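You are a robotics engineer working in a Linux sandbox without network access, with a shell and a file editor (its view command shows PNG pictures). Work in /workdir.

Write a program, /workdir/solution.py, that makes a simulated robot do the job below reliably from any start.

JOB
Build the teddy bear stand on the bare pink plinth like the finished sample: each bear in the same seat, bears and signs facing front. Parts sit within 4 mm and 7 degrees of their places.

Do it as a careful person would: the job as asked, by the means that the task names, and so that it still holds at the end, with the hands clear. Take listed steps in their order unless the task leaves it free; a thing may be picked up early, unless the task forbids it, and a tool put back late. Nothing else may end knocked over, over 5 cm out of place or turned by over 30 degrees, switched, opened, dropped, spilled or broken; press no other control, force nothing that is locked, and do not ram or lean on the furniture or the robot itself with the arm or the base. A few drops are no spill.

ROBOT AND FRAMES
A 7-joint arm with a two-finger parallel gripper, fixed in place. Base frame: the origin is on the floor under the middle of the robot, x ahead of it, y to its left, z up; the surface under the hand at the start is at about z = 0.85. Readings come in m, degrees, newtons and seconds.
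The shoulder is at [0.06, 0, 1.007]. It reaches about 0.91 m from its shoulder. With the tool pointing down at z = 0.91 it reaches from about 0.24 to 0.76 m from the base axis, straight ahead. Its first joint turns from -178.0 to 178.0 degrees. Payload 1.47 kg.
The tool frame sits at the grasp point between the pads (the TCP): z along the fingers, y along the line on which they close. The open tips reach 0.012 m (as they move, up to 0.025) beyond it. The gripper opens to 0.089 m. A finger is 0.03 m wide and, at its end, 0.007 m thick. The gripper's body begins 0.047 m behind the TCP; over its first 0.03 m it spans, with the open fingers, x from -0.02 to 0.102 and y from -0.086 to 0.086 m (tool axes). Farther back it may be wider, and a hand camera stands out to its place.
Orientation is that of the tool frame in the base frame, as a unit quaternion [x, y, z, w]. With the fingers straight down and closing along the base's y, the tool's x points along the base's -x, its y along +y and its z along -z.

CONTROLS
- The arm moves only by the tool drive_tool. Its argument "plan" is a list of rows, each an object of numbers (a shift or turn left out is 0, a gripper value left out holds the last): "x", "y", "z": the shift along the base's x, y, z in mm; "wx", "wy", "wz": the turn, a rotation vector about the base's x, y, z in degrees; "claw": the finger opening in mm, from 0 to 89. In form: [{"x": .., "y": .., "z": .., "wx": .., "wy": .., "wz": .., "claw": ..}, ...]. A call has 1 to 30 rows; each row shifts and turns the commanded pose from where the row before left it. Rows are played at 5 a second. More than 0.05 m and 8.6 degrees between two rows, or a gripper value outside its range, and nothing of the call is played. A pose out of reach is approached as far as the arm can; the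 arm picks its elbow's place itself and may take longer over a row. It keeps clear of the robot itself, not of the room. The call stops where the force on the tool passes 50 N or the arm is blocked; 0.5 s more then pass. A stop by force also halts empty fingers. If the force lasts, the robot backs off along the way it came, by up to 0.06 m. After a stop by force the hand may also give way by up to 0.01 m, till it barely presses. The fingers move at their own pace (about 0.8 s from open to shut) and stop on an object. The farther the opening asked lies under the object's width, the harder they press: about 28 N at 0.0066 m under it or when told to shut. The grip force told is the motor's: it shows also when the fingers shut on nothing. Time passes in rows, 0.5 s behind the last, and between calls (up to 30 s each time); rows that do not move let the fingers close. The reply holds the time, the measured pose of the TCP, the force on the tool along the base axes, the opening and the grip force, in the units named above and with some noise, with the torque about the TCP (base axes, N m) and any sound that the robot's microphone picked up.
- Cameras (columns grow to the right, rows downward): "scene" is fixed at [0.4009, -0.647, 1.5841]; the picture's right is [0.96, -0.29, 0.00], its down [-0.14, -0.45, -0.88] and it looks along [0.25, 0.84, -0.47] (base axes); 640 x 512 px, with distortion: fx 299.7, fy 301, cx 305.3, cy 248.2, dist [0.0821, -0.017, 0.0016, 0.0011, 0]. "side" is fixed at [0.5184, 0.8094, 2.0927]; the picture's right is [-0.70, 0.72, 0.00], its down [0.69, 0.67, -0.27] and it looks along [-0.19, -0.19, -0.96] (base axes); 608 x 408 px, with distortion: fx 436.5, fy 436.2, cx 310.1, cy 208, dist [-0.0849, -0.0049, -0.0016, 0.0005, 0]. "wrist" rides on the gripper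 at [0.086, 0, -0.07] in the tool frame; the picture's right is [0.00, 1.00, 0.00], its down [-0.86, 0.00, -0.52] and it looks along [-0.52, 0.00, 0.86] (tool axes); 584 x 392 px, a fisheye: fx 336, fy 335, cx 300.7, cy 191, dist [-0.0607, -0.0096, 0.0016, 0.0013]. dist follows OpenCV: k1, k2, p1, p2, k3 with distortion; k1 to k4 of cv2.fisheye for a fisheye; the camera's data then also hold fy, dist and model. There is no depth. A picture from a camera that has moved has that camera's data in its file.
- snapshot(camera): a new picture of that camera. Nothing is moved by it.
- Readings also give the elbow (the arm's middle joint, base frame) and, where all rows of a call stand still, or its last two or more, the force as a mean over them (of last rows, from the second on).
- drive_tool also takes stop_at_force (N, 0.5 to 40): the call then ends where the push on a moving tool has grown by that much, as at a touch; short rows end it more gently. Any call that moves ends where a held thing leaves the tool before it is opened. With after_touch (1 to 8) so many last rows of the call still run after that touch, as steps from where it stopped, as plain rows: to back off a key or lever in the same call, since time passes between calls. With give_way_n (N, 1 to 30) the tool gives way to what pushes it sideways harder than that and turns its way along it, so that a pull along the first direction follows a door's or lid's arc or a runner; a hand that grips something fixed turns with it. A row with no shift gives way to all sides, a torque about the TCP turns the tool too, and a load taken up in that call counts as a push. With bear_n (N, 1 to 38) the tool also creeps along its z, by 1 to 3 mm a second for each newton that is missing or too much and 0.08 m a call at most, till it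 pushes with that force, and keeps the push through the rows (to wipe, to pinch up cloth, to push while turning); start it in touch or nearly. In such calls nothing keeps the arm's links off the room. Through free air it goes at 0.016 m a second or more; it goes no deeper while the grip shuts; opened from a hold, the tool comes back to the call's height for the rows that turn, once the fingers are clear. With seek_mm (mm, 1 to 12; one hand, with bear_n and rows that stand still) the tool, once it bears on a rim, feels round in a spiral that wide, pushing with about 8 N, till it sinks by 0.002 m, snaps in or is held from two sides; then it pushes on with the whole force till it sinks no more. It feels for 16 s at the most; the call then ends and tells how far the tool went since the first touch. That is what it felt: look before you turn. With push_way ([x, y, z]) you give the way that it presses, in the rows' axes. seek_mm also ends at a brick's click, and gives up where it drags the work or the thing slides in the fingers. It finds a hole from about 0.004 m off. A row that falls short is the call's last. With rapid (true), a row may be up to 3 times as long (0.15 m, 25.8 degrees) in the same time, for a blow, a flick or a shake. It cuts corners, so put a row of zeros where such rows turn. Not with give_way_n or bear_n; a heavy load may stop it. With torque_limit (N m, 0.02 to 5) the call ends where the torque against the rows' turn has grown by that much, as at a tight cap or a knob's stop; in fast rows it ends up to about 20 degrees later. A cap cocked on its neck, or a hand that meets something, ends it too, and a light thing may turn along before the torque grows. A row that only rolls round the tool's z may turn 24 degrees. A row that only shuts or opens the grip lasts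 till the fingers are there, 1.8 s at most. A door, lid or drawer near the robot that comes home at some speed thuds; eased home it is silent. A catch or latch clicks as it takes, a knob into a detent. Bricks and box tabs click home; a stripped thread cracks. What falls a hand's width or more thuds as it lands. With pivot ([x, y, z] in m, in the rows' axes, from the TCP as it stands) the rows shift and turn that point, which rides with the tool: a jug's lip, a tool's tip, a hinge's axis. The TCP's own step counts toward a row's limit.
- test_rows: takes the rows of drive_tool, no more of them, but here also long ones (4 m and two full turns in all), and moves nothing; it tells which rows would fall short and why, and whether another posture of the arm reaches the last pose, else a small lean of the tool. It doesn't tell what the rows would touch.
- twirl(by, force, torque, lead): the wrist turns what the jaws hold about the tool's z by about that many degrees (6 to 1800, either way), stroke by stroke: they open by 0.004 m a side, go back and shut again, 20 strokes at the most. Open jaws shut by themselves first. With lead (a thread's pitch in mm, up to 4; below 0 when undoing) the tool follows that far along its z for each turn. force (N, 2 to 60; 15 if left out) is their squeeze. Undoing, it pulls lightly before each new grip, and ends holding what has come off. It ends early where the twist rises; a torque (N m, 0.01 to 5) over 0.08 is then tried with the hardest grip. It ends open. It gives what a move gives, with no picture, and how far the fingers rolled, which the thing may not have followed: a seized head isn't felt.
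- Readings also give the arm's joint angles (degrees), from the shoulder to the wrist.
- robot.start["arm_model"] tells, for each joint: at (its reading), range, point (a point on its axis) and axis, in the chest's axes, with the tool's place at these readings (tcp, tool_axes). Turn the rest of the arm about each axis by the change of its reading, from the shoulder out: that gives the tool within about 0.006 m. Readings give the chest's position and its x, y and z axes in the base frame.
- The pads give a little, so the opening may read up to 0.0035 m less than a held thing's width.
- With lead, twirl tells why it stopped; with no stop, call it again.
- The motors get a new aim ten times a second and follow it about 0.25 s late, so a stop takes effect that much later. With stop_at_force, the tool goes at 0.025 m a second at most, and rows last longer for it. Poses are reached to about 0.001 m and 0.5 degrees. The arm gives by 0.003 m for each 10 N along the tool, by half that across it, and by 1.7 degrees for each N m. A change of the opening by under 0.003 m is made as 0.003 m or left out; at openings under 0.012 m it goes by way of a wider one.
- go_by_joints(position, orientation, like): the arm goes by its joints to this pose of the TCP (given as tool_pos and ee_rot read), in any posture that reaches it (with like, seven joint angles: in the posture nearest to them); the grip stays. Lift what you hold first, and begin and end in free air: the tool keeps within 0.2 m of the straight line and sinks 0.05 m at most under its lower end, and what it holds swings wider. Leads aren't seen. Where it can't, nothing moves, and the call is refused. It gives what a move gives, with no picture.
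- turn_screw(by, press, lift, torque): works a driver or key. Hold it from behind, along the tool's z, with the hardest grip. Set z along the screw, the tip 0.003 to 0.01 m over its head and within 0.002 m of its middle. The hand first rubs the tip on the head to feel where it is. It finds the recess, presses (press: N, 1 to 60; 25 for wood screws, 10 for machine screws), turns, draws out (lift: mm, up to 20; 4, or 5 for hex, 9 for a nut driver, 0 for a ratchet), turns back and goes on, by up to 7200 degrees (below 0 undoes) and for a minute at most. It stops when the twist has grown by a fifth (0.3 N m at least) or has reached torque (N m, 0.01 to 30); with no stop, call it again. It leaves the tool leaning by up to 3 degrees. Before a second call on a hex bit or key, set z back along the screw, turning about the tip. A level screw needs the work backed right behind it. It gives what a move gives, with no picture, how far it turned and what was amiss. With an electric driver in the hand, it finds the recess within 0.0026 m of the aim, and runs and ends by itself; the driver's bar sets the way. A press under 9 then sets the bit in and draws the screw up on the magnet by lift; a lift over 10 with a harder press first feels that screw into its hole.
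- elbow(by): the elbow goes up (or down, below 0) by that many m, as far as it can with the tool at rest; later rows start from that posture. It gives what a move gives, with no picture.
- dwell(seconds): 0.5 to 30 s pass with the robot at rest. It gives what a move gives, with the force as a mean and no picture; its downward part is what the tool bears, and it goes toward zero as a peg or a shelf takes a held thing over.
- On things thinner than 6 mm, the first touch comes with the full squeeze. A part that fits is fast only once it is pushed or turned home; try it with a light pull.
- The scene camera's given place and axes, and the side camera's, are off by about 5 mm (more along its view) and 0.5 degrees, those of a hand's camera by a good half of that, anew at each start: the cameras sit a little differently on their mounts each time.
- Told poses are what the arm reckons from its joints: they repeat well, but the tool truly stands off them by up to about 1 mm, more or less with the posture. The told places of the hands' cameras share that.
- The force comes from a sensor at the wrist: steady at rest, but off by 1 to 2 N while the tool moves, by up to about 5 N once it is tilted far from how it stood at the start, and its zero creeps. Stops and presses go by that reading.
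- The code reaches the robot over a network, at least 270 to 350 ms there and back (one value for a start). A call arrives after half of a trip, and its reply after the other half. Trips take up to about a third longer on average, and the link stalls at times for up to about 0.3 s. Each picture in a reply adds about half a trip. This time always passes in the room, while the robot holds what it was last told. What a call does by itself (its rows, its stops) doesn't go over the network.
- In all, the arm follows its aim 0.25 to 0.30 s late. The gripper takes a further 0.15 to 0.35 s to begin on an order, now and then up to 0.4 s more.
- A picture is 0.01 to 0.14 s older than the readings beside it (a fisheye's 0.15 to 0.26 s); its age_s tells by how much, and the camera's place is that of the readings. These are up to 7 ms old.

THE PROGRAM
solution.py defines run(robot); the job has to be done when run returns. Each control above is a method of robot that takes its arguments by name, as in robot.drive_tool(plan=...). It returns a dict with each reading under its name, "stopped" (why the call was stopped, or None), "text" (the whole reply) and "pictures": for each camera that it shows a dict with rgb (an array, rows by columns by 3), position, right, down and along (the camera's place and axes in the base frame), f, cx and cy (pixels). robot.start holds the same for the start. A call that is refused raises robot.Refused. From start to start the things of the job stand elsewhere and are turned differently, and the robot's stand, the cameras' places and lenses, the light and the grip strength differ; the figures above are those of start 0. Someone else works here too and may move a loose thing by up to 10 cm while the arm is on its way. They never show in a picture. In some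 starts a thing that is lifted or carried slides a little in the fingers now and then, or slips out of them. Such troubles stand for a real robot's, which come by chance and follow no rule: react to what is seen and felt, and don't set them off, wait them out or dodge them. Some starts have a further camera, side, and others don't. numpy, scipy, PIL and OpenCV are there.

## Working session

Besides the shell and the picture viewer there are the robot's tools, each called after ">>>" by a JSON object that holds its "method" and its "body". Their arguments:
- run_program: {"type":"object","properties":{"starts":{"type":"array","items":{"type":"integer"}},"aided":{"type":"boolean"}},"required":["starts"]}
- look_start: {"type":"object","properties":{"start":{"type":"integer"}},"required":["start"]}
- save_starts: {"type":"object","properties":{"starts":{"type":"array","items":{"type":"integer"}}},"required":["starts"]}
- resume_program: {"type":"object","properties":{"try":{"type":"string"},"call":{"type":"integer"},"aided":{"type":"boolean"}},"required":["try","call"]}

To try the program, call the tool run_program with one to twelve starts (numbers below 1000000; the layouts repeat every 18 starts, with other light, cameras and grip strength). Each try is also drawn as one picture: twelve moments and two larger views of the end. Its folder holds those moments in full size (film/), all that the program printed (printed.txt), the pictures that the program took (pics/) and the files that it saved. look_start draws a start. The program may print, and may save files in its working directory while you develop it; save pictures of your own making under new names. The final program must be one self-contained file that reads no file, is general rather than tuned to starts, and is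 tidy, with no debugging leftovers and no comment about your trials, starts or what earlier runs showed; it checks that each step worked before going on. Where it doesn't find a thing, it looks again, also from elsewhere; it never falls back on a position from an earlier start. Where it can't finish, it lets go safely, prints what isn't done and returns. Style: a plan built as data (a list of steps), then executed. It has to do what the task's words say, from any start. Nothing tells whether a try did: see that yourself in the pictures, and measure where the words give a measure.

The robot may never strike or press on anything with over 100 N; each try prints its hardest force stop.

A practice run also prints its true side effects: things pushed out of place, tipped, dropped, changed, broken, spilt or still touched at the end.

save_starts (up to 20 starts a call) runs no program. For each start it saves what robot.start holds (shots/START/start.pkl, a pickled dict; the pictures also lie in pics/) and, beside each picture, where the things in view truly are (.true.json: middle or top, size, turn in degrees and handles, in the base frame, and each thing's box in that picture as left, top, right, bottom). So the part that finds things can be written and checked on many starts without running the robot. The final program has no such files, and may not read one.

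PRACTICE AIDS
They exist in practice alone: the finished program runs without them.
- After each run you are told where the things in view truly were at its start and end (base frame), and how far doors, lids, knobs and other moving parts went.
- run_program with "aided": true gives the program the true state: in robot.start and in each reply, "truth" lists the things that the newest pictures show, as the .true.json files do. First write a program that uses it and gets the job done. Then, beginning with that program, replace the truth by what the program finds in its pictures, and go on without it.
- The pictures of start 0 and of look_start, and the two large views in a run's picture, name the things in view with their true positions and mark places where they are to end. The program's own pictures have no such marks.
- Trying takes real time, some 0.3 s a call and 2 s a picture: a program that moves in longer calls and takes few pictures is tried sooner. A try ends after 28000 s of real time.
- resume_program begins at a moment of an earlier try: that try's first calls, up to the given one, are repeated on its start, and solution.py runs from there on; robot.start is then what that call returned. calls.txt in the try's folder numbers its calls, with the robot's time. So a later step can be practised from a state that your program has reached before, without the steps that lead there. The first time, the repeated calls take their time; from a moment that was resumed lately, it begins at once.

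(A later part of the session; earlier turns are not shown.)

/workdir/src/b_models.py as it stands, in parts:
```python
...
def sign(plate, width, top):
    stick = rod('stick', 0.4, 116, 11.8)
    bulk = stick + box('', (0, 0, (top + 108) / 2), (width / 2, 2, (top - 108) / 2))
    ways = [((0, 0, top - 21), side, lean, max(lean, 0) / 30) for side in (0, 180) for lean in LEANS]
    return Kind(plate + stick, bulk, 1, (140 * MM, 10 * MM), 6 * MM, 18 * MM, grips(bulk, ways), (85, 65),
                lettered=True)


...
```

```bash
cd /workdir && cat src/e_motion.py | grep -v '#D$'
```

```text
# ---------------------------------------------------------------- reach and room

class Trouble(Exception):
    """A move or a check did not go as it should."""


class Arm:
    """The arm's kinematics, with the elbow up."""
    MAST = np.array([-0.13, 0.17])  # the post on the robot's own stand

    def __init__(self, start):
        model, chest = start['arm_model'], frame(np.array(start['chest axes']).T, start['chest position'])
        self.zero, self.range = np.array(model['at']) * DEG, np.array(model['range']) * DEG
        self.points, self.axes = apply(chest, np.array(model['point'])), unit(model['axis'] @ chest[:3, :3].T)
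        self.tool = chest @ frame(Rotation.from_matrix(np.array(model['tool_axes']).T).as_matrix(), model['tcp'])
        self.shoulder = self.points[0] * [1, 1, 0]

    def polar(self, pose):
        """The pose's bearing, radius and height, and how far its camera is turned from straight outwards."""
        x, y, z = pose[:3, 3] - self.shoulder
        bearing, side = np.arctan2(y, x), np.arctan2(pose[0, 1], -pose[1, 1])
        return np.array([bearing, np.hypot(x, y), z, (side - bearing + np.pi) % (2 * np.pi) - np.pi])

    def point(self, bearing, radius, height):
        return self.shoulder + [radius * np.cos(bearing), radius * np.sin(bearing), height]

    def forward(self, joints):
        moved, points, axes = np.eye(4), [], []
        for point, axis, angle in zip(self.points, self.axes, joints - self.zero):
            points.append(apply(moved, point))
            axes.append(moved[:3, :3] @ axis)
            turn = rot(axis * angle)
            moved = moved @ frame(turn, point - turn @ point)
        tool = moved @ self.tool
        return tool, np.array(points), np.array(axes)

    def joints(self, pose):
        """Joint angles that reach the pose with room to spare, or None."""
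        bearing, _, _, roll = self.polar(pose)
        joints = np.array([bearing, 0.3, 0, 1.5, 0, 1.3, -roll])
        for _ in range(25):
            tool, points, axes = self.forward(joints)
            miss = np.r_[pose[:3, 3] - tool[:3, 3], 0.3 * rotvec(pose[:3, :3] @ tool[:3, :3].T)]
            if np.linalg.norm(miss) < 0.5 * MM:
                spare = np.minimum(joints - self.range[:, 0], self.range[:, 1] - joints) / DEG
                from_mast = np.linalg.norm(np.linspace(points[3], points[5], 8)[:, :2] - self.MAST, axis=1).min()
                return joints if spare.min() > 18 and joints[3] < 143 * DEG and from_mast > 0.12 else None
            jacobian = np.vstack([np.cross(axes, tool[:3, 3] - points).T, 0.3 * axes.T])
            jacobian[:, 2] = 0
            change = jacobian.T @ np.linalg.solve(jacobian @ jacobian.T + 1e-4 * np.eye(6), miss)
            joints += change * min(1, 0.5 / np.abs(change).max())
        return None

    def reaches(self, *poses):
        return all(self.joints(pose) is not None for pose in poses)

    def raised(self, pose, height, pull=0):
        """The pose at this height or its own, drawn in by the pull and as far as its reach needs; or None."""
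        bearing, radius, own, _ = self.polar(pose)
        for inwards in np.arange(pull, 0.3, 0.015):
            high = frame(pose[:3, :3], self.point(bearing, radius - inwards, max(own, height)))
            if self.reaches(high):
                return high
        return None

    def sweep(self, start, end):
        """Poses on an arc round the shoulder that turn the hand within the range of its last joint."""
        a, b = self.polar(start), self.polar(end)
        turn = (b - a) @ [1, 0, 0, 1]
        distance, angle = gap(start, end)
        if angle < 20:
            turn = 0
        tilt = rotvec(start[:3, :3].T @ rot(-turn * UP) @ end[:3, :3])
        count = int(max(distance / 0.025, (abs(turn) + np.linalg.norm(tilt)) / DEG / 7)) + 1
        return [frame(rot(turn * t * UP) @ start[:3, :3] @ rot(tilt * t), self.point(*(a + (b - a) * t)[:3]))
                for t in np.linspace(0, 1, count + 1)[1:]]


APPROACH = 0.06  # the straight way in to a part


def backed(pose, by):
    return shifted(pose, -by * pose[:3, 2])


def lowest(body, pose):
    return apply(pose, body.corners())[..., 2].min()


@dataclass(eq=False)
class Move:
    thing: Thing
    grip: Grip
    place: np.ndarray


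class Room:
    """Finds grips and routes that keep the hand, and what it holds, clear of the scene."""
    LEVEL = -np.cos(66 * DEG)  # how far the fingers may lean, as the upward part of their direction

    def __init__(self, arm, scene, *but):
        self.arm, self.points, self.bare = arm, np.asfortranarray(scene.obstacles(*but)), scene.bare
        lost = any(thing.pose is None and thing not in but for thing in scene.things)
        self.headroom = 0.21 if lost else 0.09  # over the table, for loose things that are not where they were seen

    def clearance(self, body, poses):
        """The least distance, up to 0.03 m, between the scene and this body or the wrist at these poses."""
        corners = body.corners().reshape(-1, 3)
        least, low, high = 0.03, corners.min(0) - 0.03, corners.max(0) + 0.03
        for pose in poses:
            local = (pose[:3, :3].T @ (self.points - pose[:3, 3]).T).T
            local = local[((local > low) & (local < high)).all(1)]
            back = unit((self.arm.shoulder - pose[:3, 3]) * [1, 1, 0])
            wrist = pose[:3, 3] - 0.25 * pose[:3, 2] + 0.076 * unit(back - pose[:3, 2] * (back @ pose[:3, 2]))
            tall = self.points[self.points[:, 2] > wrist[2] - 0.09]
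            along = np.clip((tall - wrist) @ back, 0, 0.15)
            least = min(least, body.distance(local).min(initial=1), lowest(PALM, pose) - TABLE - 4 * MM,
                        np.linalg.norm(tall - wrist - along[:, None] * back, axis=1).min(initial=1) - 0.055)
        return least

    def way_out(self, pose, body):
        """The pose itself or, if something hangs over the body there, the one beside it from which it can best rise."""
        def room(aside):
            beside = shifted(pose, aside)
            way = [shifted(pose, aside / 2)] + [shifted(beside, height * UP) for height in np.arange(0, 0.13, 0.02)]
            return self.clearance(body, way) - 0.04 * np.linalg.norm(aside) if self.arm.reaches(beside) else -1
        if room(0 * UP) > min(3 * MM, self.clearance(body, [pose]) - MM):
            return pose
        asides = [by * euler(z=angle)[0] for by in (0, 0.02, 0.05) for angle in range(0, 360, 30)]
        return shifted(pose, max(asides, key=room))

    def route(self, here, there, body):
        """Up, across and down, as low as leaves room to spare."""
        best, best_cost = None, np.inf
        start, end = self.way_out(here, body), self.way_out(there, body)
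        tight = min(0.01, self.clearance(body, [here, start, end, there]) - MM)
        floor = TABLE + (self.headroom if np.linalg.norm((there - here)[:2, 3]) > 0.02 else 0)
        floor += max(pose[2, 3] - lowest(body, pose) for pose in (start, end))
        level = max(floor, min(start[2, 3], end[2, 3]))
        for cost, rise, pull in sorted((rise + 1.5 * pull, rise, pull)
                                       for rise in np.arange(0, 0.3, 0.015) for pull in (0, 0.05, 0.1)):
            if cost >= best_cost:
                break
            first, last = (self.arm.raised(pose, level + rise, pull) for pose in (start, end))
            if first is None or last is None:
                continue
            up, across, down = self.arm.sweep(start, first), self.arm.sweep(first, last), self.arm.sweep(last, end)
            room, legs = self.clearance(body, [first] + across), self.clearance(body, up + down)
            cost += 15 * max(0, 0.018 - room) + 30 * max(0, tight - legs) + (min(room, legs) < min(tight, 2 * MM))
            if cost < best_cost and self.arm.reaches(*across[::2]):
                best, best_cost = up + across + down, cost
        if best_cost >= 1:
            raise Trouble('there is no clear way')
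        return [start, *best, there]

    def sag(self, way, body):
        """The way let down wherever that leaves ample room, so that a part that slips does not fall far."""
        def let_down(pose):
            lower = shifted(pose, -0.01 * UP)
            roomy = lowest(body, lower) > TABLE + self.headroom and self.clearance(body, [lower]) > 0.025
            return let_down(lower) if roomy else pose
        places = np.array(way)[:, :3, 3]
        lows = np.array([way[0], *map(let_down, way[1:-1]), way[-1]])[:, 2, 3]
        apart = np.linalg.norm(places[:, None, :2] - places[:, :2], axis=2)
        ramps = (lows - np.maximum(apart - 0.03, 0)).max(1)
        heights = np.minimum(np.maximum.accumulate(ramps), np.maximum.accumulate(ramps[::-1])[::-1])
        low = [shifted(pose, min(0, height - pose[2, 3]) * UP) for pose, height in zip(way, heights)]
        return low if self.arm.reaches(*low[1:-1:2]) else way

    def spread(self, grip, poses):
        """The opening that leaves most room round the part and the fingers at these poses, and that room."""
        options = []
        for side in (8 * MM, 4.5 * MM):
            opening = min(grip.width + 2 * side, 0.088)
            room = self.clearance(PALM + fingers(opening), poses)
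            options.append((min(room, 1.5 * side), opening))
            if room > 1.5 * side:
                break
        return max(options)[::-1]

    def room_for(self, grip, poses):
        """The room round the fingers at these poses; none if they are too low, too far turned or out of reach."""
        usable = (poses[0][2, 2] < self.LEVEL and abs(self.arm.polar(poses[0])[3]) < 150 * DEG
                  and lowest(fingers(grip.width), poses[0]) > TABLE + 0.5 * MM)
        return self.spread(grip, poses)[1] if usable and self.arm.reaches(poses[0], poses[-1]) else 0

    def room_to_take(self, kind, grip, pose):
        take = pose @ grip.pose
        return self.room_for(grip, [take, backed(take, 0.025), shifted(take, kind.lift), backed(take, APPROACH)])

    def room_to_put(self, kind, grip, pose):
        return self.room_for(grip, [pose @ grip.pose, shifted(pose @ grip.pose, kind.lift)])

    def choose(self, thing, ways, places, goals, least, tried):
        """The best move, with this much room, to one of the places; or None. Tool poses like those tried come later.

        If there are goals, one grip has to lead on from the place to one of them.
        """
        options, kind = [], thing.kind
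        for grip, (i, place) in itertools.product(ways, enumerate(places)):
            take, put = thing.pose @ grip.pose, place @ grip.pose
            if max(take[2, 2], put[2, 2]) < self.LEVEL:
                rolls = np.array([self.arm.polar(take)[3], self.arm.polar(put)[3]]) / np.pi
                leans = (np.arcsin([take[2, 0], put[2, 0]]) / DEG - 8) / 45
                cost = grip.cost + 0.5 * (leans @ leans + rolls @ rolls) + 0.3 * np.ptp(rolls)
                cost += sum(1.5 * np.exp(-np.square(np.divide(gap(take, old), (0.03, 25))).sum()) for old in tried)
                options.append((cost + 2 * gap(thing.pose, place)[0], grip, i))
        onward = kind.grips_at(places[0]) if options else []
        at_take = functools.cache(lambda grip: self.room_to_take(kind, grip, thing.pose))
        serves = functools.cache(lambda grip: any(self.room_to_put(kind, grip, goal) > least + MM for goal in goals))
        leads_on = functools.cache(lambda i: not goals or any(
            serves(grip) and self.room_to_take(kind, grip, places[i]) > least + MM for grip in onward))
        best, best_cost = None, np.inf
        for cost, grip, i in sorted(options, key=lambda option: option[0]):
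            if cost >= best_cost:
                break
            if at_take(grip) > least:
                rooms = np.array([at_take(grip), self.room_to_put(kind, grip, places[i])])
                cost += (((0.012 - rooms) / 0.009) ** 2).sum() * 2
                if rooms.min() > least and cost < best_cost and leads_on(i):
                    best, best_cost = Move(thing, grip, places[i]), cost
        return best

    def free_places(self, kind, lie):
        """Poses in which a part can be set down, lying as given, on the freest spots of the table."""
        bulk, near = kind.bulk.at(lie), cKDTree(self.points[:, :2])
        spots = self.bare[np.abs(np.linalg.norm((self.bare - self.arm.shoulder)[:, :2], axis=1) - 0.55) < 0.14]
        table, places = cKDTree(self.bare[:, :2]), []
        inland = table.query_ball_point(spots[:, :2], 0.05, return_length=True) / 75
        free = np.minimum(near.query(spots[:, :2])[0], 0.1) * np.minimum(inland, 1)
        for _ in range(8):
            if not free.size or free.max() < 0.015:
                break
            middle = spots[free.argmax()]
            free[np.linalg.norm(spots - middle, axis=1) < 0.07] = 0
            for turn in turns(frame(origin=middle), range(0, 360, 30)):
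                under = apply(turn, bulk.skin(0.01))[:, :2]
                if near.query(under)[0].min() > 0.015 and table.query(under)[0].max() < 0.05:
                    places.append(turn @ lie)
        return places
```

```bash
cd /workdir && cp solution.py dev/final_040.py
```

```text
(no output)
```

>>> {"method": "run_program", "body": {"starts": [112,113,114,115,116,117,118,119,120,121,122,123]}}

```text
start 112: the program ran to its end; ended at 790 s after 455 calls; force stops 0; side effects: none; picture: runs/040_start112/film.png
truly, at the start (base frame, m): bear stand plinth middle [0.313, 0.385, 0.863], turned -41.0 degrees; short post middle [0.23, 0.636, 0.887], turned 51.0 degrees; short post middle [0.125, 0.382, 0.887], turned 55.0 degrees; tall post middle [0.113, 0.566, 0.92], turned -50.0 degrees; long step middle [0.033, 0.531, 0.856], turned -50.0 degrees; square step middle [0.742, -0.043, 0.856], turned -153.0 degrees; heart sign middle [0.19, 0.568, 0.936], turned -50.0 degrees; sale sign middle [0.128, 0.641, 0.943], turned -50.0 degrees; pocket bear middle [0.573, 0.019, 0.887], turned -31.0 degrees; pocket bear middle [0.568, 0.199, 0.887], turned -14.0 degrees; pocket bear middle [0.407, 0.166, 0.887], turned -27.0 degrees; pocket bear middle [0.677, 0.179, 0.887], turned -39.0 degrees; pocket bear middle [0.539, 0.102, 0.887], turned 42.0 degrees; pocket bear middle [0.509, 0.318, 0.887], turned -45.0 degrees; little teddy bear middle [0.539, 0.424, 0.907]
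truly, at the end (base frame, m): bear stand plinth middle [0.313, 0.385, 0.863], turned -41.0 degrees; short post middle [0.38, 0.332, 0.895], turned -41.0 degrees; short post middle [0.252, 0.444, 0.895], turned 49.0 degrees; tall post middle [0.357, 0.434, 0.922], turned -41.0 degrees; long step middle [0.316, 0.387, 0.927], turned -41.0 degrees; square step middle [0.357, 0.434, 0.982], turned -131.0 degrees; heart sign middle [0.285, 0.505, 0.938], turned -41.0 degrees; sale sign middle [0.436, 0.373, 0.945], turned -41.0 degrees; pocket bear middle [0.356, 0.434, 1.025], turned -41.0 degrees; pocket bear middle [0.286, 0.413, 0.97], turned -40.0 degrees; pocket bear middle [0.344, 0.362, 0.97], turned -41.0 degrees; pocket bear middle [0.213, 0.391, 0.913], turned -41.0 degrees; pocket bear middle [0.273, 0.338, 0.913], turned -41.0 degrees; pocket bear middle [0.334, 0.286, 0.913], turned -41.0 degrees; post holder middle [0.135, 0.584, 0.862], turned -50.0 degrees; little teddy bear middle [0.539, 0.424, 0.907]
right post: stopped in row 4: the held thing left the tool; the commanded pose is now the measured one
purple bear: the purple bear is not as it was
The stand is built.

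start 113: the program ran to its end; ended at 638 s after 386 calls; force stops 0; side effects: none; picture: runs/040_start113/film.png
truly, at the start (base frame, m): bear stand plinth middle [0.277, 0.427, 0.863], turned -50.0 degrees; short post middle [0.031, 0.786, 0.887], turned 35.0 degrees; short post middle [0.287, 0.647, 0.887], turned -157.0 degrees; tall post middle [0.124, 0.653, 0.92], turned -45.0 degrees; long step middle [0.038, 0.599, 0.856], turned 146.0 degrees; square step middle [0.626, 0.025, 0.856], turned -108.0 degrees; heart sign middle [0.201, 0.661, 0.936], turned -45.0 degrees; sale sign middle [0.133, 0.729, 0.943], turned -45.0 degrees; pocket bear middle [0.535, 0.071, 0.887], turned -34.0 degrees; pocket bear middle [0.532, 0.256, 0.887], turned -47.0 degrees; pocket bear middle [0.398, 0.231, 0.887], turned -26.0 degrees; pocket bear middle [0.605, 0.206, 0.887], turned 142.0 degrees; pocket bear middle [0.454, 0.17, 0.887], turned -41.0 degrees; pocket bear middle [0.506, 0.357, 0.887], turned -65.0 degrees; post holder middle [0.144, 0.673, 0.862], turned -45.0 degrees
truly, at the end (base frame, m): bear stand plinth middle [0.277, 0.427, 0.863], turned -50.0 degrees; short post middle [0.226, 0.495, 0.895], turned 40.0 degrees; short post middle [0.334, 0.364, 0.895], turned 130.0 degrees; tall post middle [0.328, 0.469, 0.922], turned -51.0 degrees; long step middle [0.28, 0.429, 0.927], turned 129.0 degrees; square step middle [0.328, 0.469, 0.982], turned -51.0 degrees; heart sign middle [0.269, 0.55, 0.938], turned -50.0 degrees; sale sign middle [0.396, 0.395, 0.945], turned -51.0 degrees; pocket bear middle [0.327, 0.469, 1.025], turned -50.0 degrees; pocket bear middle [0.256, 0.458, 0.97], turned -51.0 degrees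; pocket bear middle [0.305, 0.399, 0.97], turned -51.0 degrees; pocket bear middle [0.18, 0.449, 0.913], turned -50.0 degrees; pocket bear middle [0.231, 0.388, 0.913], turned -50.0 degrees; pocket bear middle [0.282, 0.326, 0.913], turned -51.0 degrees; post holder middle [0.144, 0.673, 0.862], turned -45.0 degrees; little teddy bear middle [0.539, 0.495, 0.907]
The stand is built.

start 114: the program ran to its end; ended at 711 s after 404 calls; force stops 0; side effects: none; picture: runs/040_start114/film.png
truly, at the start (base frame, m): bear stand plinth middle [0.426, 0.361, 0.863], turned -52.0 degrees; short post middle [0.147, 0.474, 0.887], turned 40.0 degrees; short post middle [0.434, 0.582, 0.887], turned -35.0 degrees; tall post middle [0.25, 0.557, 0.92], turned -42.0 degrees; long step middle [0.189, 0.515, 0.856], turned -44.0 degrees; square step middle [0.728, -0.034, 0.856], turned -154.0 degrees; heart sign middle [0.326, 0.57, 0.936], turned -42.0 degrees; sale sign middle [0.255, 0.634, 0.943], turned -42.0 degrees; pocket bear middle [0.697, 0.064, 0.887], turned 144.0 degrees; pocket bear middle [0.67, 0.172, 0.887], turned -13.0 degrees; pocket bear middle [0.534, 0.154, 0.887], turned -28.0 degrees; pocket bear middle [0.78, 0.135, 0.887], turned -81.0 degrees; pocket bear middle [0.608, 0.103, 0.887], turned -68.0 degrees; pocket bear middle [0.583, 0.234, 0.887], turned -48.0 degrees; post holder middle [0.269, 0.578, 0.862], turned -42.0 degrees; finished sample middle [0.02, 0.752, 0.956], turned -46.0 degrees
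truly, at the end (base frame, m): bear stand plinth middle [0.426, 0.361, 0.863], turned -52.0 degrees; short post middle [0.377, 0.43, 0.895], turned 38.0 degrees; short post middle [0.481, 0.296, 0.895], turned -52.0 degrees; tall post middle [0.478, 0.401, 0.922], turned -52.0 degrees; long step middle [0.43, 0.362, 0.927], turned -52.0 degrees; square step middle [0.478, 0.401, 0.982], turned -142.0 degrees; heart sign middle [0.421, 0.484, 0.938], turned -52.0 degrees; sale sign middle [0.544, 0.325, 0.945], turned -52.0 degrees; pocket bear middle [0.478, 0.402, 1.025], turned -56.0 degrees; pocket bear middle [0.405, 0.393, 0.97], turned -51.0 degrees; pocket bear middle [0.451, 0.331, 0.97], turned -51.0 degrees; pocket bear middle [0.33, 0.386, 0.913], turned -51.0 degrees; pocket bear middle [0.378, 0.324, 0.913], turned -52.0 degrees; pocket bear middle [0.428, 0.26, 0.913], turned -52.0 degrees; post holder middle [0.269, 0.578, 0.862], turned -42.0 degrees; little teddy bear middle [0.68, 0.424, 0.907]
The stand is built.

start 115: the program ran to its end; ended at 888 s after 496 calls; force stops 0; side effects: none; picture: runs/040_start115/film.png
truly, at the start (base frame, m): bear stand plinth middle [0.384, 0.334, 0.863], turned -137.0 degrees; short post middle [0.24, 0.374, 0.887], turned 49.0 degrees; short post middle [0.341, 0.522, 0.887], turned 106.0 degrees; tall post middle [0.203, 0.586, 0.92], turned -49.0 degrees; long step middle [0.137, 0.488, 0.856], turned -50.0 degrees; square step middle [0.811, 0.171, 0.856], turned 28.0 degrees; heart sign middle [0.28, 0.589, 0.936], turned -49.0 degrees; sale sign middle [0.217, 0.661, 0.943], turned -49.0 degrees; pocket bear middle [0.675, -0.027, 0.887], turned -36.0 degrees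; pocket bear middle [0.673, 0.172, 0.887], turned -88.0 degrees; pocket bear middle [0.483, 0.173, 0.887], turned -85.0 degrees; pocket bear middle [0.75, 0.045, 0.887], turned -62.0 degrees; pocket bear middle [0.625, 0.082, 0.887], turned -44.0 degrees; pocket bear middle [0.566, 0.228, 0.887], turned -78.0 degrees
truly, at the end (base frame, m): bear stand plinth middle [0.384, 0.334, 0.863], turned -137.0 degrees; short post middle [0.324, 0.274, 0.895], turned 43.0 degrees; short post middle [0.449, 0.39, 0.895], turned 43.0 degrees; tall post middle [0.428, 0.286, 0.922], turned -137.0 degrees; long step middle [0.386, 0.332, 0.927], turned -137.0 degrees; square step middle [0.428, 0.286, 0.982], turned 129.0 degrees; heart sign middle [0.506, 0.35, 0.938], turned -137.0 degrees; sale sign middle [0.359, 0.214, 0.945], turned -137.0 degrees; pocket bear middle [0.428, 0.287, 1.025], turned -137.0 degrees; pocket bear middle [0.414, 0.358, 0.97], turned -138.0 degrees; pocket bear middle [0.359, 0.305, 0.97], turned -137.0 degrees; pocket bear middle [0.402, 0.432, 0.913], turned -137.0 degrees; pocket bear middle [0.342, 0.378, 0.913], turned -137.0 degrees; pocket bear middle [0.284, 0.325, 0.913], turned -136.0 degrees; post holder middle [0.224, 0.604, 0.862], turned -49.0 degrees; little teddy bear middle [0.645, 0.389, 0.907]
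The stand is built.

start 116: the program ran to its end; ended at 718 s after 415 calls; force stops 0; side effects: none; picture: runs/040_start116/film.png
truly, at the start (base frame, m): bear stand plinth middle [0.412, 0.345, 0.863], turned -43.0 degrees; short post middle [0.389, 0.579, 0.887], turned -50.0 degrees; short post middle [0.385, 0.64, 0.887], turned -112.0 degrees; tall post middle [0.229, 0.516, 0.92], turned -40.0 degrees; long step middle [0.151, 0.456, 0.856], turned -49.0 degrees; square step middle [0.762, -0.143, 0.856], turned 19.0 degrees; heart sign middle [0.304, 0.531, 0.936], turned -40.0 degrees; sale sign middle [0.231, 0.593, 0.943], turned -40.0 degrees; pocket bear middle [0.669, -0.037, 0.887], turned -10.0 degrees; pocket bear middle [0.663, 0.15, 0.887], turned -18.0 degrees; pocket bear middle [0.519, 0.147, 0.887], turned -25.0 degrees; pocket bear middle [0.786, 0.107, 0.887], turned -27.0 degrees; pocket bear middle [0.618, 0.047, 0.887], turned -78.0 degrees; pocket bear middle [0.602, 0.222, 0.887], turned -49.0 degrees; post holder middle [0.247, 0.537, 0.862], turned -40.0 degrees; little teddy bear middle [0.311, 0.72, 0.904]
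truly, at the end (base frame, m): bear stand plinth middle [0.412, 0.345, 0.863], turned -43.0 degrees; short post middle [0.477, 0.29, 0.895], turned -133.0 degrees; short post middle [0.352, 0.406, 0.895], turned -133.0 degrees; tall post middle [0.457, 0.394, 0.922], turned -43.0 degrees; long step middle [0.414, 0.348, 0.927], turned -43.0 degrees; square step middle [0.457, 0.394, 0.982], turned 47.0 degrees; heart sign middle [0.388, 0.466, 0.938], turned -43.0 degrees; sale sign middle [0.534, 0.33, 0.945], turned -43.0 degrees; pocket bear middle [0.456, 0.393, 1.025], turned -43.0 degrees; pocket bear middle [0.386, 0.374, 0.97], turned -42.0 degrees; pocket bear middle [0.443, 0.323, 0.97], turned -43.0 degrees; pocket bear middle [0.312, 0.355, 0.913], turned -43.0 degrees; pocket bear middle [0.371, 0.301, 0.913], turned -43.0 degrees; pocket bear middle [0.429, 0.246, 0.913], turned -42.0 degrees; post holder middle [0.247, 0.537, 0.862], turned -40.0 degrees; little teddy bear middle [0.645, 0.389, 0.907]
red bear: the red bear has moved
The stand is built.

start 117: the program ran to its end; ended at 694 s after 392 calls; force stops 0; side effects: none; picture: runs/040_start117/film.png
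truly, at the start (base frame, m): bear stand plinth middle [0.379, 0.33, 0.863], turned -45.0 degrees; short post middle [0.398, 0.633, 0.887], turned -163.0 degrees; short post middle [0.432, 0.475, 0.887], turned -49.0 degrees; tall post middle [0.213, 0.569, 0.92], turned -44.0 degrees; long step middle [0.149, 0.507, 0.856], turned -35.0 degrees; square step middle [0.741, -0.113, 0.856], turned -85.0 degrees; heart sign middle [0.289, 0.578, 0.936], turned -44.0 degrees; sale sign middle [0.221, 0.645, 0.943], turned -44.0 degrees; pocket bear middle [0.665, 0.01, 0.887], turned -35.0 degrees; pocket bear middle [0.664, 0.166, 0.887], turned -42.0 degrees; pocket bear middle [0.533, 0.145, 0.887], turned -44.0 degrees; pocket bear middle [0.716, 0.08, 0.887], turned -76.0 degrees; pocket bear middle [0.577, 0.053, 0.887], turned -51.0 degrees; pocket bear middle [0.627, 0.254, 0.887], turned 41.0 degrees; little teddy bear middle [0.645, 0.389, 0.907]; little teddy bear middle [0.777, 0.272, 0.907]
truly, at the end (base frame, m): bear stand plinth middle [0.379, 0.33, 0.863], turned -45.0 degrees; short post middle [0.442, 0.273, 0.895], turned 135.0 degrees; short post middle [0.322, 0.392, 0.895], turned -45.0 degrees; tall post middle [0.425, 0.376, 0.922], turned -44.0 degrees; long step middle [0.382, 0.333, 0.927], turned -45.0 degrees; square step middle [0.426, 0.376, 0.982], turned -45.0 degrees; heart sign middle [0.359, 0.451, 0.938], turned -45.0 degrees; sale sign middle [0.501, 0.31, 0.945], turned -45.0 degrees; pocket bear middle [0.425, 0.377, 1.025], turned -46.0 degrees; pocket bear middle [0.355, 0.36, 0.97], turned -46.0 degrees; pocket bear middle [0.408, 0.306, 0.97], turned -44.0 degrees; pocket bear middle [0.281, 0.344, 0.913], turned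 -45.0 degrees; pocket bear middle [0.338, 0.287, 0.913], turned -44.0 degrees; pocket bear middle [0.393, 0.231, 0.913], turned -44.0 degrees; post holder middle [0.233, 0.589, 0.862], turned -44.0 degrees; little teddy bear middle [0.645, 0.389, 0.907]
yellow bear: the yellow bear is not as it was
The stand is built.

start 118: the program ran to its end; ended at 723 s after 417 calls; force stops 0; side effects: none; picture: runs/040_start118/film.png
truly, at the start (base frame, m): bear stand plinth middle [0.295, 0.366, 0.863], turned -45.0 degrees; short post middle [0.091, 0.761, 0.887], turned -173.0 degrees; short post middle [0.32, 0.553, 0.887], turned -119.0 degrees; tall post middle [0.12, 0.581, 0.92], turned -64.0 degrees; long step middle [0.05, 0.495, 0.856], turned -44.0 degrees; square step middle [0.652, 0.03, 0.856], turned -155.0 degrees; heart sign middle [0.195, 0.564, 0.936], turned -64.0 degrees; sale sign middle [0.153, 0.65, 0.943], turned -64.0 degrees; pocket bear middle [0.541, 0.049, 0.887], turned -31.0 degrees; pocket bear middle [0.55, 0.184, 0.887], turned -14.0 degrees; pocket bear middle [0.385, 0.191, 0.887], turned -26.0 degrees; pocket bear middle [0.675, 0.137, 0.887], turned -39.0 degrees; pocket bear middle [0.474, 0.125, 0.887], turned -76.0 degrees; pocket bear middle [0.481, 0.281, 0.887], turned -70.0 degrees; little teddy bear middle [0.539, 0.424, 0.907]; little teddy bear middle [0.671, 0.308, 0.907]
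truly, at the end (base frame, m): bear stand plinth middle [0.295, 0.366, 0.863], turned -45.0 degrees; short post middle [0.359, 0.309, 0.895], turned 45.0 degrees; short post middle [0.238, 0.429, 0.895], turned -135.0 degrees; tall post middle [0.342, 0.413, 0.922], turned -45.0 degrees; long step middle [0.298, 0.37, 0.927], turned -45.0 degrees; square step middle [0.342, 0.413, 0.982], turned -135.0 degrees; heart sign middle [0.275, 0.488, 0.938], turned -45.0 degrees; sale sign middle [0.417, 0.347, 0.945], turned -45.0 degrees; pocket bear middle [0.341, 0.413, 1.025], turned -45.0 degrees; pocket bear middle [0.271, 0.395, 0.97], turned -45.0 degrees; pocket bear middle [0.325, 0.342, 0.97], turned -44.0 degrees; pocket bear middle [0.197, 0.38, 0.913], turned -45.0 degrees; pocket bear middle [0.254, 0.325, 0.913], turned -45.0 degrees; pocket bear middle [0.309, 0.267, 0.913], turned -45.0 degrees; post holder middle [0.145, 0.593, 0.862], turned -64.0 degrees; little teddy bear middle [0.539, 0.424, 0.907]
The stand is built.

start 119: the program ran to its end; ended at 740 s after 439 calls; force stops 0; side effects: none; picture: runs/040_start119/film.png
truly, at the start (base frame, m): bear stand plinth middle [0.401, 0.382, 0.863], turned -53.0 degrees; short post middle [0.426, 0.678, 0.887], turned 36.0 degrees; short post middle [0.54, 0.543, 0.887], turned 132.0 degrees; tall post middle [0.233, 0.583, 0.92], turned -52.0 degrees; long step middle [0.131, 0.575, 0.856], turned -46.0 degrees; square step middle [0.777, 0.039, 0.856], turned 146.0 degrees; heart sign middle [0.309, 0.583, 0.936], turned -52.0 degrees; sale sign middle [0.25, 0.658, 0.943], turned -52.0 degrees; pocket bear middle [0.666, 0.026, 0.887], turned -46.0 degrees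; pocket bear middle [0.678, 0.236, 0.887], turned -19.0 degrees; pocket bear middle [0.504, 0.193, 0.887], turned 40.0 degrees; pocket bear middle [0.745, 0.149, 0.887], turned -49.0 degrees; pocket bear middle [0.593, 0.143, 0.887], turned -50.0 degrees; pocket bear middle [0.588, 0.266, 0.887], turned -39.0 degrees; post holder middle [0.255, 0.601, 0.862], turned -52.0 degrees; little teddy bear middle [0.645, 0.46, 0.907]
truly, at the end (base frame, m): bear stand plinth middle [0.401, 0.382, 0.863], turned -53.0 degrees; short post middle [0.456, 0.317, 0.895], turned -52.0 degrees; short post middle [0.352, 0.452, 0.895], turned 127.0 degrees; tall post middle [0.453, 0.422, 0.922], turned -53.0 degrees; long step middle [0.404, 0.384, 0.927], turned -53.0 degrees; square step middle [0.454, 0.422, 0.982], turned -143.0 degrees; heart sign middle [0.397, 0.505, 0.938], turned -52.0 degrees; sale sign middle [0.519, 0.346, 0.945], turned -53.0 degrees; pocket bear middle [0.453, 0.421, 1.025], turned -53.0 degrees; pocket bear middle [0.38, 0.414, 0.97], turned -52.0 degrees; pocket bear middle [0.426, 0.354, 0.97], turned -51.0 degrees; pocket bear middle [0.305, 0.409, 0.913], turned -52.0 degrees; pocket bear middle [0.353, 0.346, 0.913], turned -53.0 degrees; pocket bear middle [0.402, 0.282, 0.913], turned -53.0 degrees; post holder middle [0.255, 0.601, 0.862], turned -52.0 degrees; little teddy bear middle [0.645, 0.46, 0.907]
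purple bear: stopped in row 3: the held thing left the tool; the commanded pose is now the measured one
The stand is built.

start 120: the program ran to its end; ended at 909 s after 510 calls; force stops 0; side effects: none; picture: runs/040_start120/film.png
truly, at the start (base frame, m): bear stand plinth middle [0.31, 0.428, 0.863], turned -42.0 degrees; short post middle [0.182, 0.553, 0.887], turned -74.0 degrees; short post middle [0.176, 0.725, 0.887], turned -83.0 degrees; tall post middle [0.112, 0.643, 0.92], turned -45.0 degrees; long step middle [0.045, 0.576, 0.856], turned -46.0 degrees; square step middle [0.704, 0.08, 0.856], turned 2.0 degrees; heart sign middle [0.189, 0.651, 0.936], turned -45.0 degrees; sale sign middle [0.121, 0.719, 0.943], turned -45.0 degrees; pocket bear middle [0.543, 0.099, 0.887], turned -37.0 degrees; pocket bear middle [0.565, 0.272, 0.887], turned -33.0 degrees; pocket bear middle [0.4, 0.236, 0.887], turned -24.0 degrees; pocket bear middle [0.664, 0.227, 0.887], turned -71.0 degrees; pocket bear middle [0.476, 0.191, 0.887], turned -51.0 degrees; pocket bear middle [0.457, 0.301, 0.887], turned -54.0 degrees; little teddy bear middle [0.539, 0.495, 0.907]; little teddy bear middle [0.671, 0.378, 0.907]
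truly, at the end (base frame, m): bear stand plinth middle [0.31, 0.428, 0.863], turned -42.0 degrees; short post middle [0.25, 0.488, 0.895], turned -132.0 degrees; short post middle [0.376, 0.375, 0.895], turned 138.0 degrees; tall post middle [0.354, 0.478, 0.922], turned -42.0 degrees; long step middle [0.313, 0.431, 0.927], turned -42.0 degrees; square step middle [0.354, 0.478, 0.982], turned 48.0 degrees; heart sign middle [0.284, 0.548, 0.938], turned -42.0 degrees; sale sign middle [0.433, 0.415, 0.945], turned -42.0 degrees; pocket bear middle [0.353, 0.477, 1.025], turned -41.0 degrees; pocket bear middle [0.284, 0.456, 0.97], turned -41.0 degrees; pocket bear middle [0.341, 0.405, 0.97], turned -41.0 degrees; pocket bear middle [0.21, 0.437, 0.913], turned -42.0 degrees; pocket bear middle [0.269, 0.383, 0.913], turned -42.0 degrees; pocket bear middle [0.33, 0.33, 0.913], turned -41.0 degrees; post holder middle [0.132, 0.663, 0.862], turned -45.0 degrees; little teddy bear middle [0.539, 0.495, 0.907]
red bear: the red bear is not seen where it was put
pink bear: the pink bear is not as it was
tall post: the tall post is not as it was
The stand is built.

start 121: the program ran to its end; ended at 773 s after 424 calls; force stops 0; side effects: none; picture: runs/040_start121/film.png
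truly, at the start (base frame, m): bear stand plinth middle [0.289, 0.436, 0.863], turned -46.0 degrees; short post middle [0.047, 0.75, 0.887], turned 94.0 degrees; short post middle [0.405, 0.524, 0.887], turned -121.0 degrees; tall post middle [0.127, 0.634, 0.92], turned -50.0 degrees; long step middle [0.006, 0.589, 0.856], turned -44.0 degrees; square step middle [0.721, 0.1, 0.856], turned 113.0 degrees; heart sign middle [0.204, 0.636, 0.936], turned -50.0 degrees; sale sign middle [0.142, 0.71, 0.943], turned -50.0 degrees; pocket bear middle [0.566, 0.129, 0.887], turned -44.0 degrees; pocket bear middle [0.581, 0.273, 0.887], turned -45.0 degrees; pocket bear middle [0.43, 0.238, 0.887], turned -20.0 degrees; pocket bear middle [0.637, 0.188, 0.887], turned -47.0 degrees; pocket bear middle [0.492, 0.174, 0.887], turned -148.0 degrees; pocket bear middle [0.516, 0.383, 0.887], turned -54.0 degrees; little teddy bear middle [0.539, 0.495, 0.907]; little teddy bear middle [0.671, 0.378, 0.907]
truly, at the end (base frame, m): bear stand plinth middle [0.289, 0.436, 0.863], turned -46.0 degrees; short post middle [0.351, 0.377, 0.895], turned 134.0 degrees; short post middle [0.233, 0.5, 0.895], turned -136.0 degrees; tall post middle [0.337, 0.481, 0.922], turned -47.0 degrees; long step middle [0.292, 0.439, 0.927], turned -46.0 degrees; square step middle [0.337, 0.482, 0.982], turned 134.0 degrees; heart sign middle [0.272, 0.558, 0.938], turned -46.0 degrees; sale sign middle [0.41, 0.413, 0.945], turned -46.0 degrees; pocket bear middle [0.336, 0.48, 1.025], turned -46.0 degrees; pocket bear middle [0.265, 0.466, 0.97], turned -46.0 degrees; pocket bear middle [0.318, 0.411, 0.97], turned -46.0 degrees; pocket bear middle [0.191, 0.452, 0.913], turned -46.0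 degrees; pocket bear middle [0.246, 0.394, 0.913], turned -47.0 degrees; pocket bear middle [0.301, 0.337, 0.913], turned -47.0 degrees; post holder middle [0.148, 0.652, 0.862], turned -50.0 degrees; little teddy bear middle [0.539, 0.495, 0.907]
red bear: the red bear has moved
The stand is built.

start 122: the program ran to its end; ended at 700 s after 412 calls; force stops 0; side effects: none; picture: runs/040_start122/film.png
truly, at the start (base frame, m): bear stand plinth middle [0.326, 0.43, 0.863], turned -45.0 degrees; short post middle [0.111, 0.514, 0.887], turned -132.0 degrees; short post middle [0.381, 0.689, 0.887], turned -166.0 degrees; tall post middle [0.168, 0.637, 0.92], turned -46.0 degrees; long step middle [0.119, 0.586, 0.856], turned -44.0 degrees; square step middle [0.702, -0.026, 0.856], turned -68.0 degrees; heart sign middle [0.244, 0.645, 0.936], turned -46.0 degrees; sale sign middle [0.177, 0.713, 0.943], turned -46.0 degrees; pocket bear middle [0.64, 0.111, 0.887], turned -37.0 degrees; pocket bear middle [0.617, 0.256, 0.887], turned -20.0 degrees; pocket bear middle [0.462, 0.256, 0.887], turned -128.0 degrees; pocket bear middle [0.708, 0.192, 0.887], turned -21.0 degrees; pocket bear middle [0.522, 0.188, 0.887], turned -170.0 degrees; pocket bear middle [0.52, 0.364, 0.887], turned -47.0 degrees
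truly, at the end (base frame, m): bear stand plinth middle [0.326, 0.43, 0.863], turned -45.0 degrees; short post middle [0.268, 0.493, 0.895], turned -134.0 degrees; short post middle [0.389, 0.373, 0.895], turned 135.0 degrees; tall post middle [0.372, 0.477, 0.922], turned -45.0 degrees; long step middle [0.329, 0.434, 0.927], turned -45.0 degrees; square step middle [0.372, 0.477, 0.982], turned -45.0 degrees; heart sign middle [0.305, 0.552, 0.938], turned -45.0 degrees; sale sign middle [0.448, 0.411, 0.945], turned -45.0 degrees; pocket bear middle [0.371, 0.477, 1.025], turned -44.0 degrees; pocket bear middle [0.301, 0.46, 0.97], turned -45.0 degrees; pocket bear middle [0.355, 0.406, 0.97], turned -44.0 degrees; pocket bear middle [0.227, 0.444, 0.913], turned -43.0 degrees; pocket bear middle [0.283, 0.388, 0.913], turned -46.0 degrees; pocket bear middle [0.34, 0.331, 0.913], turned -44.0 degrees; post holder middle [0.187, 0.657, 0.862], turned -46.0 degrees; little teddy bear middle [0.609, 0.495, 0.907]
The stand is built.

start 123: the program ran to its end; ended at 740 s after 419 calls; force stops 0; side effects: none; picture: runs/040_start123/film.png
truly, at the start (base frame, m): bear stand plinth middle [0.278, 0.417, 0.863], turned -49.0 degrees; short post middle [0.095, 0.724, 0.887], turned -177.0 degrees; short post middle [-0.064, 0.537, 0.887], turned 151.0 degrees; tall post middle [0.066, 0.609, 0.92], turned -46.0 degrees; long step middle [0.013, 0.55, 0.856], turned -44.0 degrees; square step middle [0.709, -0.033, 0.856], turned -57.0 degrees; heart sign middle [0.142, 0.616, 0.936], turned -46.0 degrees; sale sign middle [0.076, 0.685, 0.943], turned -46.0 degrees; pocket bear middle [0.524, 0.025, 0.887], turned -27.0 degrees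; pocket bear middle [0.533, 0.233, 0.887], turned -152.0 degrees; pocket bear middle [0.384, 0.22, 0.887], turned -31.0 degrees; pocket bear middle [0.579, 0.151, 0.887], turned 160.0 degrees; pocket bear middle [0.452, 0.16, 0.887], turned -80.0 degrees; pocket bear middle [0.482, 0.327, 0.887], turned -50.0 degrees; little teddy bear middle [0.503, 0.46, 0.907]; little teddy bear middle [0.635, 0.343, 0.907]
truly, at the end (base frame, m): bear stand plinth middle [0.278, 0.417, 0.863], turned -49.0 degrees; short post middle [0.226, 0.484, 0.895], turned 131.0 degrees; short post middle [0.337, 0.355, 0.895], turned 131.0 degrees; tall post middle [0.327, 0.46, 0.922], turned -49.0 degrees; long step middle [0.281, 0.419, 0.927], turned -49.0 degrees; square step middle [0.327, 0.461, 0.982], turned 41.0 degrees; heart sign middle [0.267, 0.54, 0.938], turned -50.0 degrees; sale sign middle [0.397, 0.388, 0.945], turned -49.0 degrees; pocket bear middle [0.328, 0.459, 1.025], turned -48.0 degrees; pocket bear middle [0.255, 0.448, 0.97], turned -50.0 degrees; pocket bear middle [0.306, 0.391, 0.97], turned -48.0 degrees; pocket bear middle [0.18, 0.438, 0.913], turned -50.0 degrees; pocket bear middle [0.233, 0.378, 0.913], turned -50.0 degrees; pocket bear middle [0.284, 0.317, 0.913], turned -49.0 degrees; post holder middle [0.086, 0.628, 0.862], turned -46.0 degrees; little teddy bear middle [0.503, 0.46, 0.907]
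white bear: the white bear is not as it was
The stand is built.
```

```bash
cd /workdir && ls runs/040_start120 runs/040_start120/film; cat runs/040_start120/printed.txt | cut -c1-200; head -5 runs/040_start120/calls.txt | cut -c1-200
```

```text
runs/040_start120:
calls.txt
film
film.png
pics
printed.txt
solution.py

runs/040_start120/film:
00_0s.png
01_26s.png
02_64s.png
03_113s.png
04_168s.png
05_209s.png
06_287s.png
07_363s.png
08_508s.png
09_633s.png
10_821s.png
11_909s.png
red bear: the red bear is not seen where it was put
pink bear: the pink bear is not as it was
tall post: the tall post is not as it was
The stand is built.
1 0.9 s drive_tool
2 4.8 s go_by_joints
3 5.9 s drive_tool
4 6.2 s snapshot
5 8.3 s go_by_joints
```

View /workdir/runs/040_start120/film.png

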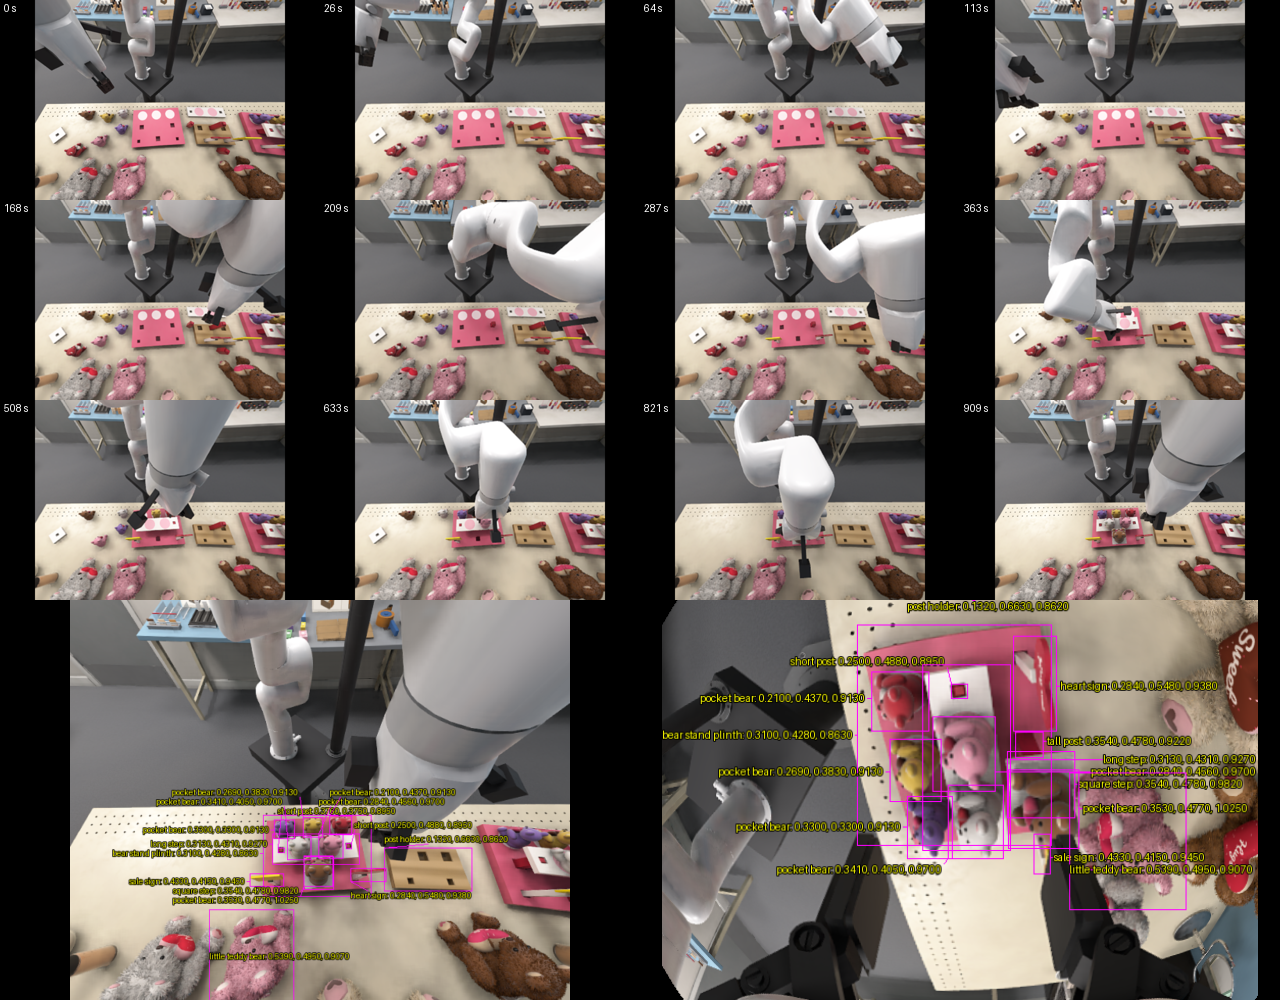

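```bash
cd /workdir && cat > dev/measure.py <<'EOF'
# rows: plinth; post; post; tall; long; square; heart; sale; brown; pink; white; red; yellow; purple  (x y z yaw, mm/deg)
import numpy as np,sys
N='post post tall long square heart sale brown pink white red yellow purple'.split()
P=[None,None,(0,65.5,72.5),(0,3.5,77),(0,65.5,132),(-100,71.5,88.5),(100,71.5,95),(0,65.5,175),(-38,3.5,120),(38,3.5,120),(-80,-60,63),(0,-60,63),(80,-60,63)]
SY=[90,90,90,180,90]+[360]*8
for l in open(sys.argv[1]):
    s,r=l.split(':'); R=np.array([list(map(float,x.split())) for x in r.split(';')]); p=R[0]; a=np.radians(p[3]); M=np.array([[np.cos(a),-np.sin(a),0],[np.sin(a),np.cos(a),0],[0,0,1]]); out=[]
    for n,g,sy,t in zip(N,P,SY,R[1:]):
        q=M.T@(t[:3]-[p[0],p[1],850]); g=g or (85*np.sign(q[0]),3.5,45); out.append((np.linalg.norm(q-g),abs((t[3]-p[3]+sy/2)%sy-sy/2),n))
    a,b=max(out),max(out,key=lambda o:o[1]); print(s,len(out),'worst %.1f mm (%s), %.0f deg (%s)'%(a[0],a[2],b[1],b[2]))
EOF
cat > /tmp/r40.txt <<'EOF'
112:313 385 863 -41;380 332 895 -41;252 444 895 49;357 434 922 -41;316 387 927 -41;357 434 982 -131;285 505 938 -41;436 373 945 -41;356 434 1025 -41;286 413 970 -40;344 362 970 -41;213 391 913 -41;273 338 913 -41;334 286 913 -41
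113:277 427 863 -50;226 495 895 40;334 364 895 130;328 469 922 -51;280 429 927 129;328 469 982 -51;269 550 938 -50;396 395 945 -51;327 469 1025 -50;256 458 970 -51;305 399 970 -51;180 449 913 -50;231 388 913 -50;282 326 913 -51
114:426 361 863 -52;377 430 895 38;481 296 895 -52;478 401 922 -52;430 362 927 -52;478 401 982 -142;421 484 938 -52;544 325 945 -52;478 402 1025 -56;405 393 970 -51;451 331 970 -51;330 386 913 -51;378 324 913 -52;428 260 913 -52
115:384 334 863 -137;324 274 895 43;449 390 895 43;428 286 922 -137;386 332 927 -137;428 286 982 129;506 350 938 -137;359 214 945 -137;428 287 1025 -137;414 358 970 -138;359 305 970 -137;402 432 913 -137;342 378 913 -137;284 325 913 -136
116:412 345 863 -43;477 290 895 -133;352 406 895 -133;457 394 922 -43;414 348 927 -43;457 394 982 47;388 466 938 -43;534 330 945 -43;456 393 1025 -43;386 374 970 -42;443 323 970 -43;312 355 913 -43;371 301 913 -43;429 246 913 -42
117:379 330 863 -45;442 273 895 135;322 392 895 -45;425 376 922 -44;382 333 927 -45;426 376 982 -45;359 451 938 -45;501 310 945 -45;425 377 1025 -46;355 360 970 -46;408 306 970 -44;281 344 913 -45;338 287 913 -44;393 231 913 -44
118:295 366 863 -45;359 309 895 45;238 429 895 -135;342 413 922 -45;298 370 927 -45;342 413 982 -135;275 488 938 -45;417 347 945 -45;341 413 1025 -45;271 395 970 -45;325 342 970 -44;197 380 913 -45;254 325 913 -45;309 267 913 -45
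119:401 382 863 -53;456 317 895 -52;352 452 895 127;453 422 922 -53;404 384 927 -53;454 422 982 -143;397 505 938 -52;519 346 945 -53;453 421 1025 -53;380 414 970 -52;426 354 970 -51;305 409 913 -52;353 346 913 -53;402 282 913 -53
120:310 428 863 -42;250 488 895 -132;376 375 895 138;354 478 922 -42;313 431 927 -42;354 478 982 48;284 548 938 -42;433 415 945 -42;353 477 1025 -41;284 456 970 -41;341 405 970 -41;210 437 913 -42;269 383 913 -42;330 330 913 -41
121:289 436 863 -46;351 377 895 134;233 500 895 -136;337 481 922 -47;292 439 927 -46;337 482 982 134;272 558 938 -46;410 413 945 -46;336 480 1025 -46;265 466 970 -46;318 411 970 -46;191 452 913 -46;246 394 913 -47;301 337 913 -47
122:326 430 863 -45;268 493 895 -134;389 373 895 135;372 477 922 -45;329 434 927 -45;372 477 982 -45;305 552 938 -45;448 411 945 -45;371 477 1025 -44;301 460 970 -45;355 406 970 -44;227 444 913 -43;283 388 913 -46;340 331 913 -44
123:278 417 863 -49;226 484 895 131;337 355 895 131;327 460 922 -49;281 419 927 -49;327 461 982 41;267 540 938 -50;397 388 945 -49;328 459 1025 -48;255 448 970 -50;306 391 970 -48;180 438 913 -50;233 378 913 -50;284 317 913 -49
EOF
python dev/measure.py /tmp/r40.txt
python - <<'EOF'
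import cv2,glob,numpy as np
ims=[]
for s in range(112,124):
    f=sorted(glob.glob(f'/workdir/runs/040_start{s}/pics/*_wrist.png'),key=lambda f:int(f.split('/')[-1].split('_')[0]))[-2]
    ims.append(cv2.putText(cv2.resize(cv2.imread(f)[20:340,110:500],None,fx=.95,fy=.95),str(s),(5,22),0,.7,(0,255,255),2))
cv2.imwrite('/tmp/m.png',np.vstack([np.hstack(ims[i:i+4]) for i in (0,4,8)]))
EOF
```

```text
112 13 worst 1.8 mm (yellow), 1 deg (pink)
113 13 worst 1.6 mm (heart), 1 deg (tall)
114 13 worst 2.5 mm (white), 4 deg (brown)
115 13 worst 1.8 mm (purple), 4 deg (square)
116 13 worst 1.6 mm (white), 1 deg (pink)
117 13 worst 1.5 mm (yellow), 1 deg (tall)
118 13 worst 2.0 mm (yellow), 1 deg (white)
119 13 worst 1.3 mm (post), 2 deg (white)
120 13 worst 1.4 mm (tall), 1 deg (brown)
121 13 worst 1.5 mm (brown), 1 deg (tall)
122 13 worst 1.6 mm (long), 2 deg (red)
123 13 worst 1.3 mm (post), 1 deg (heart)
```

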